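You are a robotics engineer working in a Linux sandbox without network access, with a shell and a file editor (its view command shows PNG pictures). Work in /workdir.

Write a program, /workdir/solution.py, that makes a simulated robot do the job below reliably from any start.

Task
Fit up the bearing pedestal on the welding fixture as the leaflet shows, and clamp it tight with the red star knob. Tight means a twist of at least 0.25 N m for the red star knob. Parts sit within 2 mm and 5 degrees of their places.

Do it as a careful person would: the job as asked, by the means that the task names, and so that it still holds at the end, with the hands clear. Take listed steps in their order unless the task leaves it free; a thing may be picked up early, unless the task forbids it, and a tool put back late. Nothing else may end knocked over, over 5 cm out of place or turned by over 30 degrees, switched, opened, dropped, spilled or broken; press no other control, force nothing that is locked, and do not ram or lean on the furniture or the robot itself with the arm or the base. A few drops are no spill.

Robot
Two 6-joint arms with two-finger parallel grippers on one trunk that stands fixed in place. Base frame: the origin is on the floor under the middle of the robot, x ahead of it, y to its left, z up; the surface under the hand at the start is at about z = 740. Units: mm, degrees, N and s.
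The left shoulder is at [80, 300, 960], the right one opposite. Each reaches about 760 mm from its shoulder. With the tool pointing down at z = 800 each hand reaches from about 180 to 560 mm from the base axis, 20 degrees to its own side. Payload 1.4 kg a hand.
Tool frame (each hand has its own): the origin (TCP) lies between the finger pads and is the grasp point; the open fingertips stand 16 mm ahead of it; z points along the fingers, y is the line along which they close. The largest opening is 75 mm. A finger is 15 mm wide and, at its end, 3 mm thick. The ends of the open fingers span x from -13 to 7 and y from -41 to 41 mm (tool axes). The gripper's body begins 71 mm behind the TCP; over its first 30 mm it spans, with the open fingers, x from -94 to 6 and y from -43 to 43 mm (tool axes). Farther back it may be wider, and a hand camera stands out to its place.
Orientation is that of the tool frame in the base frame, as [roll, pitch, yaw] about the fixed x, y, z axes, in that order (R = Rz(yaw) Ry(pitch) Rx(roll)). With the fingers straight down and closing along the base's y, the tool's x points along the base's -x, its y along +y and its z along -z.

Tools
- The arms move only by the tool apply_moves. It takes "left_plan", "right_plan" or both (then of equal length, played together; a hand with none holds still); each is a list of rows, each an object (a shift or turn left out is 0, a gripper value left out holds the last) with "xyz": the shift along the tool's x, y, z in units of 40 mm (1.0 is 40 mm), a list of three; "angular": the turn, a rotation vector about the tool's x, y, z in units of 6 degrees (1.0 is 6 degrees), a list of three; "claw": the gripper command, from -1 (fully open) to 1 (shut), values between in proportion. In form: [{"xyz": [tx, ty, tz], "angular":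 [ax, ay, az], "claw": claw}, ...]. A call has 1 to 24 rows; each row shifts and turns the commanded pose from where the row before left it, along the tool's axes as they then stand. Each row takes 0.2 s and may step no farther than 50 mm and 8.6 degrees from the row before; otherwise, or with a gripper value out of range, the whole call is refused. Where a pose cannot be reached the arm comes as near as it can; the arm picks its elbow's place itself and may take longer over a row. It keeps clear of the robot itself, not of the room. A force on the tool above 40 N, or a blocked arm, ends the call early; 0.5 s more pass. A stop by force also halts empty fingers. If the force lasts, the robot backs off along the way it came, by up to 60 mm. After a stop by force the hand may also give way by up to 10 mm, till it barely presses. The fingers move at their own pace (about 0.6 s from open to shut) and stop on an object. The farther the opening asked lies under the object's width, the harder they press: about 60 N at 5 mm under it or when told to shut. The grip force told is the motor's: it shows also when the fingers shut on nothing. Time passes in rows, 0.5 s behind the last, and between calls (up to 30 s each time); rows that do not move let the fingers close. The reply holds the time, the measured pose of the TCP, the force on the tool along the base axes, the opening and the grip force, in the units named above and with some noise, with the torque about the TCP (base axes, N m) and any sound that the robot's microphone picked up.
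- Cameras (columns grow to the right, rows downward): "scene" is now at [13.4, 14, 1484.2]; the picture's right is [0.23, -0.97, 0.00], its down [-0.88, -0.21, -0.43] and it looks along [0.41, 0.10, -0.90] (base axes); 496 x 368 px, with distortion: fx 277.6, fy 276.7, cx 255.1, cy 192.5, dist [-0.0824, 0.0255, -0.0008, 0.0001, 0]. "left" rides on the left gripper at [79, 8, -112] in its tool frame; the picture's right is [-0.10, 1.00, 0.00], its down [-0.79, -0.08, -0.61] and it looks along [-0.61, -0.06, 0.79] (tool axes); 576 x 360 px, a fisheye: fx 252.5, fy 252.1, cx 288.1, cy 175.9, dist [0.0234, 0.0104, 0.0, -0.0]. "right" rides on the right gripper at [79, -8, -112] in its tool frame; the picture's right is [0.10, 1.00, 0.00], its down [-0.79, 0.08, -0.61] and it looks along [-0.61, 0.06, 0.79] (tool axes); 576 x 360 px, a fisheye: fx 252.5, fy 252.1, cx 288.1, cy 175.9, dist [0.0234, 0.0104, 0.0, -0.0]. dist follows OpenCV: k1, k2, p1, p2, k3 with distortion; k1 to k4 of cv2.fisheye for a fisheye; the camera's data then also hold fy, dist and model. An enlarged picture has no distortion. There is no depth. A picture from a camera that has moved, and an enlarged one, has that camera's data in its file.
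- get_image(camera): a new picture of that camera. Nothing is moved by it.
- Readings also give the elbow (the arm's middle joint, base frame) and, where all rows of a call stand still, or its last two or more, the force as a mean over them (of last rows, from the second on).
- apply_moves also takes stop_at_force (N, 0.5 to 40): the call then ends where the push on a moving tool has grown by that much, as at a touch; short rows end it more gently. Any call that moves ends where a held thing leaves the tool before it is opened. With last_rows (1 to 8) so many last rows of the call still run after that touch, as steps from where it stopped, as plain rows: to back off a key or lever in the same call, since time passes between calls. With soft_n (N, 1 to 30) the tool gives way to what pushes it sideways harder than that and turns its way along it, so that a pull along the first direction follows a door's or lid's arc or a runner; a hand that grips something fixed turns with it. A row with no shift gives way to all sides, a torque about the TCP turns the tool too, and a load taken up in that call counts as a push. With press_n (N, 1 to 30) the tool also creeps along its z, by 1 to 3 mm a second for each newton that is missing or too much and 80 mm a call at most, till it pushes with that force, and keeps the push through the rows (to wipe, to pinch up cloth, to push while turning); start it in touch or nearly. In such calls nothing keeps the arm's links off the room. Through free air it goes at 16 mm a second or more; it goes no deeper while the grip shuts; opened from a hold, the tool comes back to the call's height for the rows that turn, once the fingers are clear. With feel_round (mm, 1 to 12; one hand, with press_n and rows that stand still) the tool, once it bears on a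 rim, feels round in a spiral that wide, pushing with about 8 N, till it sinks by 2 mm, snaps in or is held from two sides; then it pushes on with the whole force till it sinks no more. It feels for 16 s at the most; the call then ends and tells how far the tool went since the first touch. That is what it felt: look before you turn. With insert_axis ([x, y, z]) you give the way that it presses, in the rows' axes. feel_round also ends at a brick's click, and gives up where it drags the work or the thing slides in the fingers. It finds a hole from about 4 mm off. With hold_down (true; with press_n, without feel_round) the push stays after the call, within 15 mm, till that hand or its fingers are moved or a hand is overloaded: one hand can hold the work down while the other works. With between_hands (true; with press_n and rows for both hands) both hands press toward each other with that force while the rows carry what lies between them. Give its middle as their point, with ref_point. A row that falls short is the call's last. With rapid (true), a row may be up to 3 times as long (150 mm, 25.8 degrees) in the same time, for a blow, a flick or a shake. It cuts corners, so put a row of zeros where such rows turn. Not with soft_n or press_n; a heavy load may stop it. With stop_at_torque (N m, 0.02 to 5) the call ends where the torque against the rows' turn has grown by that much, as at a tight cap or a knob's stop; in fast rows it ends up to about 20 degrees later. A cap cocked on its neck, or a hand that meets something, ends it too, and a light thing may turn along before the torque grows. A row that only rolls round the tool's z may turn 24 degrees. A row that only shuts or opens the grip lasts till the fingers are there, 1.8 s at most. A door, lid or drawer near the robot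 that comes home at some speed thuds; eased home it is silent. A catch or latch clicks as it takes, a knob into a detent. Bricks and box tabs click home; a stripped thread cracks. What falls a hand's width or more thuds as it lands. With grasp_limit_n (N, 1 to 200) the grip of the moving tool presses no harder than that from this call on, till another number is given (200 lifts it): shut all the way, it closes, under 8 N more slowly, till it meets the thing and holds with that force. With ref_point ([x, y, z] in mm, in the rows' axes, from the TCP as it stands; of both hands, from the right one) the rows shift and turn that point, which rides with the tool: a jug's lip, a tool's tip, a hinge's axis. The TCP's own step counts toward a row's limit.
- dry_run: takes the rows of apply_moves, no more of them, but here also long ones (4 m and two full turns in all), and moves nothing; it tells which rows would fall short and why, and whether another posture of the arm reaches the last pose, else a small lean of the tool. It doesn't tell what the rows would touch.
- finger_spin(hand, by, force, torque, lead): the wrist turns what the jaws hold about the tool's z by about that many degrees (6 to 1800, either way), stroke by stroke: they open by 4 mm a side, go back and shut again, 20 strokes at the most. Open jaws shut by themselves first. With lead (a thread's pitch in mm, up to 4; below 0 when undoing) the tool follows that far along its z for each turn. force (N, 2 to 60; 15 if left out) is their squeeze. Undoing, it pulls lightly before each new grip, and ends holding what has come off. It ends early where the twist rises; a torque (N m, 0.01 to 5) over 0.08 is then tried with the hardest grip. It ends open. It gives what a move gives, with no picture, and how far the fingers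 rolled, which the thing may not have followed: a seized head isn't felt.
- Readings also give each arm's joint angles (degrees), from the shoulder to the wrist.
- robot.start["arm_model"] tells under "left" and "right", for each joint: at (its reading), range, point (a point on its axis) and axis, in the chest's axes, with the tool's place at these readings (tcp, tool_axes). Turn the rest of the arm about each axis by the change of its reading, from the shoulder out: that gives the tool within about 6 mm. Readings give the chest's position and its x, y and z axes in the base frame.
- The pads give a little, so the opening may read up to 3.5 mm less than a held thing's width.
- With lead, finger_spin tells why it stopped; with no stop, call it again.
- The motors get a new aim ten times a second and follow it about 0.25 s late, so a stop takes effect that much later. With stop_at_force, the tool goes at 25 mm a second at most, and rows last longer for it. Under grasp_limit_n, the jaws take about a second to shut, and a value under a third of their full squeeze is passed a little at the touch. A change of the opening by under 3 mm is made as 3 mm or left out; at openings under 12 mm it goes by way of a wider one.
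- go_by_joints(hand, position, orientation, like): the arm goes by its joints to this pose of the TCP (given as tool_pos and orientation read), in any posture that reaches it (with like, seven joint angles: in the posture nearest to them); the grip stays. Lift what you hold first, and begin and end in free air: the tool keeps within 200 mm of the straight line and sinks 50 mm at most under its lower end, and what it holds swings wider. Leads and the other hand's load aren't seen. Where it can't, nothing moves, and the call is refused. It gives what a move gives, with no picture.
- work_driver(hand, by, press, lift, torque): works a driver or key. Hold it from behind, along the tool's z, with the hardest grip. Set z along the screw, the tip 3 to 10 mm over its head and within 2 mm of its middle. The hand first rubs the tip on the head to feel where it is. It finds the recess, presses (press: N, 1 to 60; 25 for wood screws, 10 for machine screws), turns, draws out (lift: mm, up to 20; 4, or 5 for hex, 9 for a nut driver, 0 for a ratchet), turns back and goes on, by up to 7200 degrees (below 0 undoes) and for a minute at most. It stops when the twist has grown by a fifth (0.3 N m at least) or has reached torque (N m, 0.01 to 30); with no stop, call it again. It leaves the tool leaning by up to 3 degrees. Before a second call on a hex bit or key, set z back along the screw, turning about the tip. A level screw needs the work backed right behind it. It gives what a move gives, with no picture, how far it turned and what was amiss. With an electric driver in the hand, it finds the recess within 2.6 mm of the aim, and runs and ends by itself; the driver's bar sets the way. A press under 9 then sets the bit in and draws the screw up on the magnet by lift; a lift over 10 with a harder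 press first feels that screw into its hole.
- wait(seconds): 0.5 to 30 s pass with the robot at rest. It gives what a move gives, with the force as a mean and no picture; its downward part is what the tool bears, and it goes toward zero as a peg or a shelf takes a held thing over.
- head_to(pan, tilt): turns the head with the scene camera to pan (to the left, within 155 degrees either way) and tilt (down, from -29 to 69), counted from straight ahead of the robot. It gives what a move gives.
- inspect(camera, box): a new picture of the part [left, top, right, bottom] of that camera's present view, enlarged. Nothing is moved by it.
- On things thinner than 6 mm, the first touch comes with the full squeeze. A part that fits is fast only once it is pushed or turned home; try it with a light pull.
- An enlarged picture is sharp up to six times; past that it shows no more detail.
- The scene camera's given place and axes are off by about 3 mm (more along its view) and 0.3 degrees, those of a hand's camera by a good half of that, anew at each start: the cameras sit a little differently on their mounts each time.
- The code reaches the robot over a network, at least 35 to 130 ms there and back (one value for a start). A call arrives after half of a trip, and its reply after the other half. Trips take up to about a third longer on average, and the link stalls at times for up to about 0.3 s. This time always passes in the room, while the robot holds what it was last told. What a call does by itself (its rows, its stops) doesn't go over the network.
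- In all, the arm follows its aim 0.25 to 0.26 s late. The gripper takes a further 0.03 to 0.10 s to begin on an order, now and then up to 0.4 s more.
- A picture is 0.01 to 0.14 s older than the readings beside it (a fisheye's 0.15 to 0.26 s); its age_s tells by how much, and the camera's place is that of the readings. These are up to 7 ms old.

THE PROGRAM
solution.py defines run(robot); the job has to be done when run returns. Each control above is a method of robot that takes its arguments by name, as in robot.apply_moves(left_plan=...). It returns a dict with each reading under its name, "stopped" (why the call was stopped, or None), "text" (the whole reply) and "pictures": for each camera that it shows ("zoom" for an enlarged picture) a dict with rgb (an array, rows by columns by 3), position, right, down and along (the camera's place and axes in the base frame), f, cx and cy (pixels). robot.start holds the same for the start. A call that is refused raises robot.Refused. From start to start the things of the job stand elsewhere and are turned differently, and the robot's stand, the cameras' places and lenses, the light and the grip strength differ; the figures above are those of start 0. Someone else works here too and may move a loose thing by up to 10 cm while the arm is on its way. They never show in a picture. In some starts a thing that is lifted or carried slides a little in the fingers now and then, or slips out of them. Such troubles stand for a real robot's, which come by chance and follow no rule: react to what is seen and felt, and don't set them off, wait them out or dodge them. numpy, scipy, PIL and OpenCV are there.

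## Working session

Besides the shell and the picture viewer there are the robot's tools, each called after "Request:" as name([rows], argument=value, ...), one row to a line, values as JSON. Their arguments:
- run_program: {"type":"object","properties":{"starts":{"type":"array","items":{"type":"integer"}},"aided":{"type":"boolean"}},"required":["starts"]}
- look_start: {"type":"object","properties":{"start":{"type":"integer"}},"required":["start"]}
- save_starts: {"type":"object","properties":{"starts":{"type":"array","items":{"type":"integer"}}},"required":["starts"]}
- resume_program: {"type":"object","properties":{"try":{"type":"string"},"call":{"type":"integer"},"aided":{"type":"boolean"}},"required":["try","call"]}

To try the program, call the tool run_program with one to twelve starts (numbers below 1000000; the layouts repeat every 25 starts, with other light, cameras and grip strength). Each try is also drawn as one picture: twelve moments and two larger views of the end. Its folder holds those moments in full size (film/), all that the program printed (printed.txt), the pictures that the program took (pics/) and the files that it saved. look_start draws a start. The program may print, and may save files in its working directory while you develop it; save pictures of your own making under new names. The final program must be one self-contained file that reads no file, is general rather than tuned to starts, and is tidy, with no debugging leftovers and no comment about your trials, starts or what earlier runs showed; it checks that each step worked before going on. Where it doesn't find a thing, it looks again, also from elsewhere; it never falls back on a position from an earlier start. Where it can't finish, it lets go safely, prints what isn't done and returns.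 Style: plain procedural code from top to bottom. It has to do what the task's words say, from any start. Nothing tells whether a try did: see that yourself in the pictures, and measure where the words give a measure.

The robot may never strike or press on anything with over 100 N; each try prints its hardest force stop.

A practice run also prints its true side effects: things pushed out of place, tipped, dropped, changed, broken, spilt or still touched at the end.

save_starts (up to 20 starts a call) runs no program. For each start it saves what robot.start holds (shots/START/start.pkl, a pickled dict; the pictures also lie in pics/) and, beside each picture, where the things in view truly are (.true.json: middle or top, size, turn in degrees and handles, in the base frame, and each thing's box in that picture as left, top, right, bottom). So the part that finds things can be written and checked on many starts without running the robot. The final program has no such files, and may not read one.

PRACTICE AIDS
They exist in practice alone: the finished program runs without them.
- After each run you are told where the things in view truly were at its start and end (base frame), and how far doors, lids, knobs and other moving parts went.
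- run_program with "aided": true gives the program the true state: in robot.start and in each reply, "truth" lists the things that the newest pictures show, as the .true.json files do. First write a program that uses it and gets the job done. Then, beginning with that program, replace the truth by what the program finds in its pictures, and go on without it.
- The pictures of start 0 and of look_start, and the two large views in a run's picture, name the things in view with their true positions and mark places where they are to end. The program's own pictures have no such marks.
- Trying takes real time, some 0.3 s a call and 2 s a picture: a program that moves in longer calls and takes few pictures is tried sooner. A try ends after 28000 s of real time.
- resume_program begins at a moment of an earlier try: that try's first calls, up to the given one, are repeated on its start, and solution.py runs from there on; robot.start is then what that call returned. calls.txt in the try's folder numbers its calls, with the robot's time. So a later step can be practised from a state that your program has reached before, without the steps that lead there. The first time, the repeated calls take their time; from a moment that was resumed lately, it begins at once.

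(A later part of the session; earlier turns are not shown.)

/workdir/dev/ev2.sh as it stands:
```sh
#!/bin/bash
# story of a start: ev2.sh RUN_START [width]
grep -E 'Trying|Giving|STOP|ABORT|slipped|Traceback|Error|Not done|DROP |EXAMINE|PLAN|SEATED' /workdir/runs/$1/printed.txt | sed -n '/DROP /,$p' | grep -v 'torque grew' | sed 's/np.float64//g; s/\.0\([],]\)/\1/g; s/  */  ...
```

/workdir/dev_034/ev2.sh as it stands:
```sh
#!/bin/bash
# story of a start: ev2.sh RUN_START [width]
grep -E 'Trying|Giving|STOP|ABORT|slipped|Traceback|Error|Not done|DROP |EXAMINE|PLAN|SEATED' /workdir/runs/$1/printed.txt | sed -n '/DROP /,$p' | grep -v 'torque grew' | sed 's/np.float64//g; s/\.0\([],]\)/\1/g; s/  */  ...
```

Request:
run_program(starts=[60,63,65,68,70,73,76,77])

```text
start 60: the program ran to its end; ended at 5418 s after 1980 calls; force stops 0; side effects: none; picture: runs/035_start60/film.png
truly, at the start (base frame, mm): locating pin middle [432.0, -111.0, 762.0], turned 70.0 degrees; locating pin middle [649.0, -158.0, 762.0], turned 107.0 degrees; foot plate middle [426.0, 220.0, 763.0], turned -98.0 degrees; top plate middle [521.0, 206.0, 763.0], turned -98.0 degrees; side plate middle [547.0, -296.0, 774.0], turned -96.0 degrees; cross web middle [456.0, -286.0, 769.0], turned -96.0 degrees; side plate middle [593.0, -301.0, 774.0], turned -96.0 degrees; cross web middle [502.0, -291.0, 769.0], turned -96.0 degrees; turned boss middle [297.0, 204.0, 751.0], turned -172.0 degrees; copper clamp pad middle [313.0, 83.0, 745.0], turned -99.0 degrees; red star knob middle [351.0, -15.0, 753.0], turned 123.0 degrees; pin holder middle [365.0, -305.0, 751.0], turned -90.0 degrees; new tip middle [430.0, 390.0, 767.0], turned -90.0 degrees; tip holder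 middle [430.0, 390.0, 747.0], turned -90.0 degrees; plate rest middle [473.0, 213.0, 750.0], turned -98.0 degrees; plate holder middle [525.0, -294.0, 749.0], turned -96.0 degrees
truly, at the end (base frame, mm): locating pin middle [520.0, -10.0, 781.0], turned 33.0 degrees; locating pin middle [520.0, -110.0, 781.0], turned 176.0 degrees; foot plate middle [520.0, -60.0, 789.0], turned -90.0 degrees; top plate middle [521.0, 206.0, 763.0], turned -98.0 degrees; side plate middle [497.0, -61.0, 816.0], turned -90.0 degrees; cross web middle [456.0, -286.0, 769.0], turned -96.0 degrees; side plate middle [542.0, -61.0, 816.0], turned -90.0 degrees; cross web middle [523.0, -94.0, 818.0], turned -8.0 degrees; turned boss middle [297.0, 204.0, 751.0], turned -172.0 degrees; copper clamp pad middle [313.0, 83.0, 745.0], turned -99.0 degrees; red star knob middle [351.0, -15.0, 753.0], turned 123.0 degrees; rusty flat bar middle [115.0, -792.0, 826.0], turned -88.0 degrees; rusty flat bar middle [43.0, -791.0, 826.0], turned -86.0 degrees; rusty flat bar middle [187.0, -789.0, 826.0], turned -88.0 degrees; rusty flat bar middle [257.0, -791.0, 826.0], turned -93.0 degrees; gas nozzle middle [430.0, 540.0, 856.0], turned -90.0 degrees
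................................................................................................................................................................................................................................................................................................................................................................................................................................................................................................................................................................................................................................................................................................................................................................................................................................................................................................................................................................................................................................................................................................................................................................................................................................................................................................................................................................................................................................................................................................................................................................................................................................................................................................................................................................................................................................................................................................................................................................................................................................................................................................................................................................................................................................................................................................................................................................................................................................................................................................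....................................................................... END 1980 real 7840 fitted 5

start 63: the program ran to its end; ended at 2053 s after 1144 calls; force stops 0; side effects: none; picture: runs/035_start63/film.png
truly, at the start (base frame, mm): locating pin middle [559.0, -21.0, 762.0], turned -107.0 degrees; locating pin middle [620.0, 1.0, 762.0], turned 68.0 degrees; foot plate middle [353.0, 323.0, 763.0], turned -83.0 degrees; top plate middle [448.0, 334.0, 763.0], turned -83.0 degrees; side plate middle [498.0, -249.0, 774.0], turned -96.0 degrees; cross web middle [407.0, -239.0, 769.0], turned -96.0 degrees; side plate middle [544.0, -255.0, 774.0], turned -96.0 degrees; cross web middle [453.0, -244.0, 769.0], turned -96.0 degrees; turned boss middle [342.0, 44.0, 751.0], turned 152.0 degrees; copper clamp pad middle [261.0, -93.0, 745.0], turned 39.0 degrees; red star knob middle [592.0, 294.0, 753.0], turned 45.0 degrees; plate rest middle [401.0, 329.0, 750.0], turned -83.0 degrees; plate holder middle [476.0, -247.0, 749.0], turned -96.0 degrees; pin holder middle [315.0, -205.0, 751.0], turned -90.0 degrees; new tip middle [380.0, 490.0, 767.0], turned -90.0 degrees; tip holder middle [380.0, 490.0, 747.0], turned -90.0 degrees
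truly, at the end (base frame, mm): locating pin middle [470.0, 90.0, 781.0], turned 48.0 degrees; foot plate middle [470.0, 40.0, 789.0], turned -91.0 degrees; top plate middle [470.0, 40.0, 843.0], turned -90.0 degrees; side plate middle [451.0, 40.0, 816.0], turned 89.0 degrees; cross web middle [469.0, 12.0, 816.0], turned 179.0 degrees; side plate middle [487.0, 40.0, 816.0], turned -91.0 degrees; cross web middle [469.0, 66.0, 816.0], turned -1.0 degrees; turned boss middle [470.0, 40.0, 851.0], turned -157.0 degrees; copper clamp pad middle [471.0, 41.0, 867.0], turned 170.0 degrees; red star knob middle [470.0, 40.0, 885.0], turned 16.0 degrees; rusty flat bar middle [65.0, -692.0, 826.0], turned -88.0 degrees; rusty flat bar middle [137.0, -689.0, 826.0], turned -88.0 degrees; rusty flat bar middle [-7.0, -691.0, 826.0], turned -86.0 degrees; rusty flat bar middle [207.0, -691.0, 826.0], turned -93.0 degrees; gas nozzle middle [380.0, 640.0, 856.0], turned -90.0 degrees; dull steel handle middle [127.0, -952.0, 870.0], turned -73.0 degrees
.......................................................................................................................................................................................................................................................................................................................................................................................................................................................................................................................................................................................................................................................................................................................................................................................................................................................................................................................................................................................................................................................................................................................................................................................................................................................................................................................................................................................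............................................................................................................................................................................................................................................................................................................................................................................................................................................................................................................................................................................................................................................................................................................................................................................................................................................................................................................................................................................................................................................................................................................................................................................... END 1144 real 2351 fitted 12

start 65: the program ran to its end; ended at 1845 s after 1065 calls; force stops 0; side effects: none; picture: runs/035_start65/film.png
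truly, at the start (base frame, mm): locating pin middle [378.0, -405.0, 762.0], turned -174.0 degrees; locating pin middle [606.0, -383.0, 762.0], turned 132.0 degrees; foot plate middle [470.0, 257.0, 763.0], turned -122.0 degrees; top plate middle [551.0, 206.0, 763.0], turned -122.0 degrees; side plate middle [521.0, -285.0, 774.0], turned -87.0 degrees; cross web middle [429.0, -290.0, 769.0], turned -87.0 degrees; side plate middle [567.0, -283.0, 774.0], turned -87.0 degrees; cross web middle [475.0, -288.0, 769.0], turned -87.0 degrees; turned boss middle [374.0, 17.0, 751.0], turned -150.0 degrees; copper clamp pad middle [337.0, -68.0, 745.0], turned 79.0 degrees; red star knob middle [301.0, 134.0, 753.0], turned -24.0 degrees; pin holder middle [365.0, -305.0, 751.0], turned -90.0 degrees; new tip middle [430.0, 390.0, 767.0], turned -90.0 degrees; tip holder middle [430.0, 390.0, 747.0], turned -90.0 degrees; plate holder middle [498.0, -287.0, 749.0], turned -87.0 degrees; plate rest middle [511.0, 231.0, 750.0], turned -122.0 degrees
truly, at the end (base frame, mm): locating pin middle [520.0, -10.0, 781.0], turned -83.0 degrees; foot plate middle [520.0, -60.0, 789.0], turned 90.0 degrees; top plate middle [521.0, -60.0, 843.0], turned 90.0 degrees; side plate middle [503.0, -59.0, 816.0], turned -90.0 degrees; side plate middle [539.0, -60.0, 816.0], turned -90.0 degrees; cross web middle [521.0, -33.0, 816.0], turned 0.0 degrees; turned boss middle [521.0, -60.0, 851.0], turned -170.0 degrees; copper clamp pad middle [521.0, -59.0, 867.0], turned 11.0 degrees; red star knob middle [520.0, -60.0, 885.0], turned -113.0 degrees; rusty flat bar middle [115.0, -792.0, 826.0], turned -88.0 degrees; rusty flat bar middle [43.0, -791.0, 826.0], turned -86.0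 degrees; rusty flat bar middle [187.0, -789.0, 826.0], turned -88.0 degrees; rusty flat bar middle [257.0, -791.0, 826.0], turned -93.0 degrees; gas nozzle middle [430.0, 540.0, 856.0], turned -90.0 degrees
................................................................................................................................................................................................................................................................................................................................................................................................................................................................................................................................................................................................................................................................................................................................................................................................................................................................................................................................................................................................................................................................................................................................................................................................................................................................................................................................................................................................................................................................................................................................................................................................................................................................................................................................................................................................................................................................................................................................................................................................................................................................................................................................................................................................................................................................................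...................................................................................................................................................................................................................................................................................... END 1065 real 2048 fitted 12

start 68: the program ran to its end; ended at 2952 s after 1740 calls; force stops 0; side effects: none; picture: runs/035_start68/film.png
truly, at the start (base frame, mm): locating pin middle [385.0, -243.0, 762.0], turned -7.0 degrees; locating pin middle [305.0, -182.0, 762.0], turned 23.0 degrees; foot plate middle [491.0, 140.0, 763.0], turned -89.0 degrees; top plate middle [587.0, 142.0, 763.0], turned -89.0 degrees; side plate middle [483.0, -386.0, 774.0], turned -81.0 degrees; cross web middle [392.0, -400.0, 769.0], turned -81.0 degrees; side plate middle [528.0, -380.0, 774.0], turned -81.0 degrees; cross web middle [437.0, -393.0, 769.0], turned -81.0 degrees; turned boss middle [336.0, 250.0, 751.0], turned 152.0 degrees; copper clamp pad middle [241.0, -218.0, 745.0], turned -117.0 degrees; red star knob middle [338.0, 94.0, 753.0], turned -42.0 degrees; new tip middle [380.0, 340.0, 767.0], turned -90.0 degrees; tip holder middle [380.0, 340.0, 747.0], turned -90.0 degrees; pin holder middle [315.0, -355.0, 751.0], turned -90.0 degrees; plate holder middle [460.0, -390.0, 749.0], turned -81.0 degrees; burnt tip middle [380.0, 490.0, 869.0], turned -90.0 degrees
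truly, at the end (base frame, mm): locating pin middle [470.0, -60.0, 781.0], turned 5.0 degrees; foot plate middle [470.0, -109.0, 789.0], turned -90.0 degrees; top plate middle [470.0, -110.0, 843.0], turned -90.0 degrees; side plate middle [452.0, -109.0, 816.0], turned -90.0 degrees; cross web middle [471.0, -137.0, 816.0], turned 0.0 degrees; side plate middle [488.0, -109.0, 816.0], turned -90.0 degrees; cross web middle [470.0, -83.0, 816.0], turned 0.0 degrees; turned boss middle [471.0, -110.0, 851.0], turned 86.0 degrees; copper clamp pad middle [470.0, -110.0, 867.0], turned -28.0 degrees; red star knob middle [470.0, -110.0, 885.0], turned 158.0 degrees; rusty flat bar middle [65.0, -842.0, 826.0], turned -88.0 degrees; rusty flat bar middle [137.0, -839.0, 826.0], turned -88.0 degrees; rusty flat bar middle [-7.0, -841.0, 826.0], turned -86.0 degrees; rusty flat bar middle [207.0, -841.0, 826.0], turned -93.0 degrees; gas nozzle middle [380.0, 490.0, 856.0], turned -90.0 degrees; pin holder middle [315.0, -352.0, 751.0], turned -89.0 degrees
................................................................................................................................................................................................................................................................................................................................................................................................................................................................................................................................................................................................................................................................................................................................................................................................................................................................................................................................................................................................................................................................................................................................................................................................................................................................................................................................................................................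...................................................................................................................................................................................................................................................................................................................................................................................................................................................................................................................................................................................................................................................................................................................................................................................................................................................................................................................................................................................................................................................................................................................................................................................... END 1740 real 3574 fitted 12

start 70: the program ran to its end; ended at 1609 s after 958 calls; force stops 0; side effects: none; picture: runs/035_start70/film.png
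truly, at the start (base frame, mm): locating pin middle [218.0, -424.0, 762.0], turned 35.0 degrees; locating pin middle [402.0, -446.0, 762.0], turned 165.0 degrees; foot plate middle [435.0, 180.0, 763.0], turned -58.0 degrees; top plate middle [516.0, 231.0, 763.0], turned -58.0 degrees; side plate middle [512.0, -297.0, 774.0], turned -85.0 degrees; cross web middle [421.0, -305.0, 769.0], turned -85.0 degrees; side plate middle [558.0, -293.0, 774.0], turned -85.0 degrees; cross web middle [466.0, -301.0, 769.0], turned -85.0 degrees; turned boss middle [329.0, 322.0, 751.0], turned 116.0 degrees; copper clamp pad middle [287.0, 33.0, 745.0], turned 48.0 degrees; red star knob middle [261.0, -171.0, 753.0], turned -142.0 degrees; new tip middle [380.0, 390.0, 767.0], turned -90.0 degrees; tip holder middle [380.0, 390.0, 747.0], turned -90.0 degrees; plate rest middle [475.0, 206.0, 750.0], turned -58.0 degrees; rusty flat bar middle [207.0, -791.0, 826.0], turned -93.0 degrees; scrap tray middle [540.0, 400.0, 754.0], turned -90.0 degrees
truly, at the end (base frame, mm): locating pin middle [470.0, -10.0, 781.0], turned -85.0 degrees; foot plate middle [470.0, -60.0, 789.0], turned -90.0 degrees; top plate middle [470.0, -60.0, 843.0], turned -90.0 degrees; side plate middle [451.0, -60.0, 816.0], turned -90.0 degrees; cross web middle [469.0, -87.0, 816.0], turned 0.0 degrees; side plate middle [487.0, -60.0, 816.0], turned -90.0 degrees; cross web middle [469.0, -33.0, 816.0], turned -180.0 degrees; turned boss middle [469.0, -60.0, 851.0], turned 37.0 degrees; copper clamp pad middle [471.0, -60.0, 867.0], turned 8.0 degrees; red star knob middle [470.0, -60.0, 885.0], turned 137.0 degrees; rusty flat bar middle [65.0, -792.0, 826.0], turned -88.0 degrees;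 rusty flat bar middle [137.0, -789.0, 826.0], turned -88.0 degrees; rusty flat bar middle [-7.0, -791.0, 826.0], turned -86.0 degrees; rusty flat bar middle [207.0, -791.0, 826.0], turned -93.0 degrees; gas nozzle middle [380.0, 540.0, 856.0], turned -90.0 degrees; dull steel handle middle [127.0, -1052.0, 870.0], turned -73.0 degrees
..............................................................................................................................................................................................................................................................................................................................................................................................................................................................................................................................................................................................................................................................................................................................................................................................................................................................................................................................................................................................................................................................................................................................................................................................................................................................................................................................................................................................................................................................................................................................................................................................................................................................................................................................................................................................................................................................................................................................................................................................................................................................................................................................................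......................................................................................................................................................................................................................................................................................................................................................................................................................... END 958 real 1816 fitted 12

start 73: the program ran to its end; ended at 2131 s after 1230 calls; force stops 0; side effects: none; picture: runs/035_start73/film.png
truly, at the start (base frame, mm): locating pin middle [341.0, -112.0, 762.0], turned 132.0 degrees; locating pin middle [612.0, -371.0, 762.0], turned 144.0 degrees; foot plate middle [362.0, 163.0, 763.0], turned -98.0 degrees; top plate middle [457.0, 150.0, 763.0], turned -98.0 degrees; side plate middle [494.0, -274.0, 774.0], turned -98.0 degrees; cross web middle [403.0, -261.0, 769.0], turned -98.0 degrees; side plate middle [540.0, -280.0, 774.0], turned -98.0 degrees; cross web middle [449.0, -268.0, 769.0], turned -98.0 degrees; turned boss middle [309.0, 279.0, 751.0], turned -79.0 degrees; copper clamp pad middle [339.0, 18.0, 745.0], turned 109.0 degrees; red star knob middle [246.0, 120.0, 753.0], turned -20.0 degrees; new tip middle [380.0, 390.0, 767.0], turned -90.0 degrees; plate holder middle [472.0, -271.0, 749.0], turned -98.0 degrees; pin holder middle [315.0, -305.0, 751.0], turned -90.0 degrees; tip holder middle [380.0, 390.0, 747.0], turned -90.0 degrees; plate rest middle [409.0, 157.0, 750.0], turned -98.0 degrees
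truly, at the end (base frame, mm): locating pin middle [470.0, -10.0, 781.0], turned 27.0 degrees; foot plate middle [470.0, -60.0, 789.0], turned -90.0 degrees; top plate middle [470.0, -60.0, 843.0], turned -90.0 degrees; side plate middle [452.0, -60.0, 816.0], turned 90.0 degrees; cross web middle [470.0, -87.0, 816.0], turned 0.0 degrees; side plate middle [488.0, -60.0, 816.0], turned -90.0 degrees; cross web middle [470.0, -33.0, 816.0], turned 0.0 degrees; turned boss middle [470.0, -60.0, 851.0], turned -43.0 degrees; copper clamp pad middle [470.0, -59.0, 867.0], turned 84.0 degrees; red star knob middle [470.0, -60.0, 885.0], turned 9.0 degrees; rusty flat bar middle [65.0, -792.0, 826.0], turned -88.0 degrees; rusty flat bar middle [137.0, -789.0, 826.0], turned -88.0 degrees; rusty flat bar middle [-7.0, -791.0, 826.0], turned -86.0 degrees; rusty flat bar middle [207.0, -791.0, 826.0], turned -93.0 degrees; gas nozzle middle [380.0, 540.0, 856.0], turned -90.0 degrees; dull steel handle middle [127.0, -1052.0, 870.0], turned -73.0 degrees
..................................................................................................................................................................................................................................................................................................................................................................................................................................................................................................................................................................................................................................................................................................................................................................................................................................................................................................................................................................................................................................................................................................................................................................................................................................................................................................................................................................................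.................................................................................................................................................................................................................................................................................................................................................................................................................................................................................................................................................................................................................................................................................................................................................................................................................................................................................................................................................................................................................................................................................................................................................................................... END 1230 real 2511 fitted 12

start 76: the program ran to its end; ended at 1901 s after 1079 calls; force stops 0; side effects: none; picture: runs/035_start76/film.png
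truly, at the start (base frame, mm): locating pin middle [237.0, -295.0, 762.0], turned 57.0 degrees; locating pin middle [566.0, -109.0, 762.0], turned 118.0 degrees; foot plate middle [373.0, 215.0, 763.0], turned -66.0 degrees; top plate middle [461.0, 253.0, 763.0], turned -66.0 degrees; side plate middle [556.0, -285.0, 774.0], turned -85.0 degrees; cross web middle [464.0, -293.0, 769.0], turned -85.0 degrees; side plate middle [602.0, -281.0, 774.0], turned -85.0 degrees; cross web middle [510.0, -289.0, 769.0], turned -85.0 degrees; turned boss middle [255.0, 280.0, 751.0], turned -19.0 degrees; copper clamp pad middle [574.0, 132.0, 745.0], turned 94.0 degrees; red star knob middle [351.0, -51.0, 753.0], turned -177.0 degrees; plate rest middle [417.0, 234.0, 750.0], turned -66.0 degrees; pin holder middle [315.0, -255.0, 751.0], turned -90.0 degrees; new tip middle [380.0, 440.0, 767.0], turned -90.0 degrees; plate holder middle [533.0, -287.0, 749.0], turned -85.0 degrees; tip holder middle [380.0, 440.0, 747.0], turned -90.0 degrees
truly, at the end (base frame, mm): locating pin middle [470.0, 40.0, 781.0], turned -153.0 degrees; foot plate middle [470.0, -10.0, 789.0], turned -90.0 degrees; top plate middle [470.0, -10.0, 843.0], turned -90.0 degrees; side plate middle [452.0, -10.0, 816.0], turned -90.0 degrees; cross web middle [470.0, -37.0, 816.0], turned 1.0 degrees; side plate middle [488.0, -9.0, 816.0], turned -90.0 degrees; cross web middle [470.0, 17.0, 816.0], turned 0.0 degrees; turned boss middle [470.0, -10.0, 851.0], turned -165.0 degrees; copper clamp pad middle [470.0, -9.0, 867.0], turned 54.0 degrees; red star knob middle [470.0, -10.0, 885.0], turned -163.0 degrees; rusty flat bar middle [65.0, -742.0, 826.0], turned -88.0 degrees; rusty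 flat bar middle [137.0, -739.0, 826.0], turned -88.0 degrees; rusty flat bar middle [-7.0, -741.0, 826.0], turned -86.0 degrees; rusty flat bar middle [207.0, -741.0, 826.0], turned -93.0 degrees; gas nozzle middle [380.0, 590.0, 856.0], turned -90.0 degrees; dull steel handle middle [127.0, -1002.0, 870.0], turned -73.0 degrees
....................................................................................................................................................................................................................................................................................................................................................................................................................................................................................................................................................................................................................................................................................................................................................................................................................................................................................................................................................................................................................................................................................................................................................................................................................................................................................................................................................................................................................................................................................................................................................................................................................................................................................................................................................................................................................................................................................................................................................................................................................................................................................................................................................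.................................................................................................................................................................................................................................................................................................................................................................................................................. END 1079 real 2126 fitted 12

start 77: the program ran to its end; ended at 2154 s after 1213 calls; force stops 0; side effects: none; picture: runs/035_start77/film.png
truly, at the start (base frame, mm): locating pin middle [348.0, -413.0, 762.0], turned 132.0 degrees; locating pin middle [337.0, -106.0, 762.0], turned 115.0 degrees; foot plate middle [453.0, 272.0, 763.0], turned -70.0 degrees; top plate middle [544.0, 305.0, 763.0], turned -70.0 degrees; side plate middle [544.0, -271.0, 774.0], turned -96.0 degrees; cross web middle [452.0, -261.0, 769.0], turned -96.0 degrees; side plate middle [590.0, -276.0, 774.0], turned -96.0 degrees; cross web middle [498.0, -266.0, 769.0], turned -96.0 degrees; turned boss middle [308.0, 248.0, 751.0], turned -155.0 degrees; copper clamp pad middle [622.0, 113.0, 745.0], turned 56.0 degrees; red star knob middle [627.0, -83.0, 753.0], turned 52.0 degrees; pin holder middle [365.0, -255.0, 751.0], turned -90.0 degrees; plate rest middle [499.0, 288.0, 750.0], turned -70.0 degrees; new tip middle [430.0, 440.0, 767.0], turned -90.0 degrees; plate holder middle [521.0, -268.0, 749.0], turned -96.0 degrees; tip holder middle [430.0, 440.0, 747.0], turned -90.0 degrees
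truly, at the end (base frame, mm): locating pin middle [520.0, 40.0, 781.0], turned 96.0 degrees; foot plate middle [520.0, -10.0, 789.0], turned -90.0 degrees; top plate middle [520.0, -9.0, 843.0], turned -90.0 degrees; side plate middle [502.0, -9.0, 816.0], turned -90.0 degrees; cross web middle [520.0, -36.0, 816.0], turned 0.0 degrees; side plate middle [538.0, -9.0, 816.0], turned -90.0 degrees; cross web middle [521.0, 17.0, 816.0], turned 0.0 degrees; turned boss middle [520.0, -9.0, 851.0], turned -103.0 degrees; copper clamp pad middle [520.0, -11.0, 867.0], turned 16.0 degrees; red star knob middle [520.0, -10.0, 885.0], turned 73.0 degrees; rusty flat bar middle [115.0, -742.0, 826.0], turned -88.0 degrees; rusty flat bar middle [43.0, -741.0, 826.0], turned -86.0 degrees; rusty flat bar middle [187.0, -739.0, 826.0], turned -88.0 degrees; rusty flat bar middle [257.0, -741.0, 826.0], turned -93.0 degrees; gas nozzle middle [430.0, 590.0, 856.0], turned -90.0 degrees; dull steel handle middle [177.0, -1002.0, 870.0], turned -73.0 degrees
....................................................................................................................................................................................................................................................................................................................................................................................................................................................................................................................................................................................................................................................................................................................................................................................................................................................................................................................................................................................................................................................................................................................................................................................................................................................................................................................................................................................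.................................................................................................................................................................................................................................................................................................................................................................................................................................................................................................................................................................................................................................................................................................................................................................................................................................................................................................................................................................................................................................................................................................................................................................................. END 1213 real 2636 fitted 12
```

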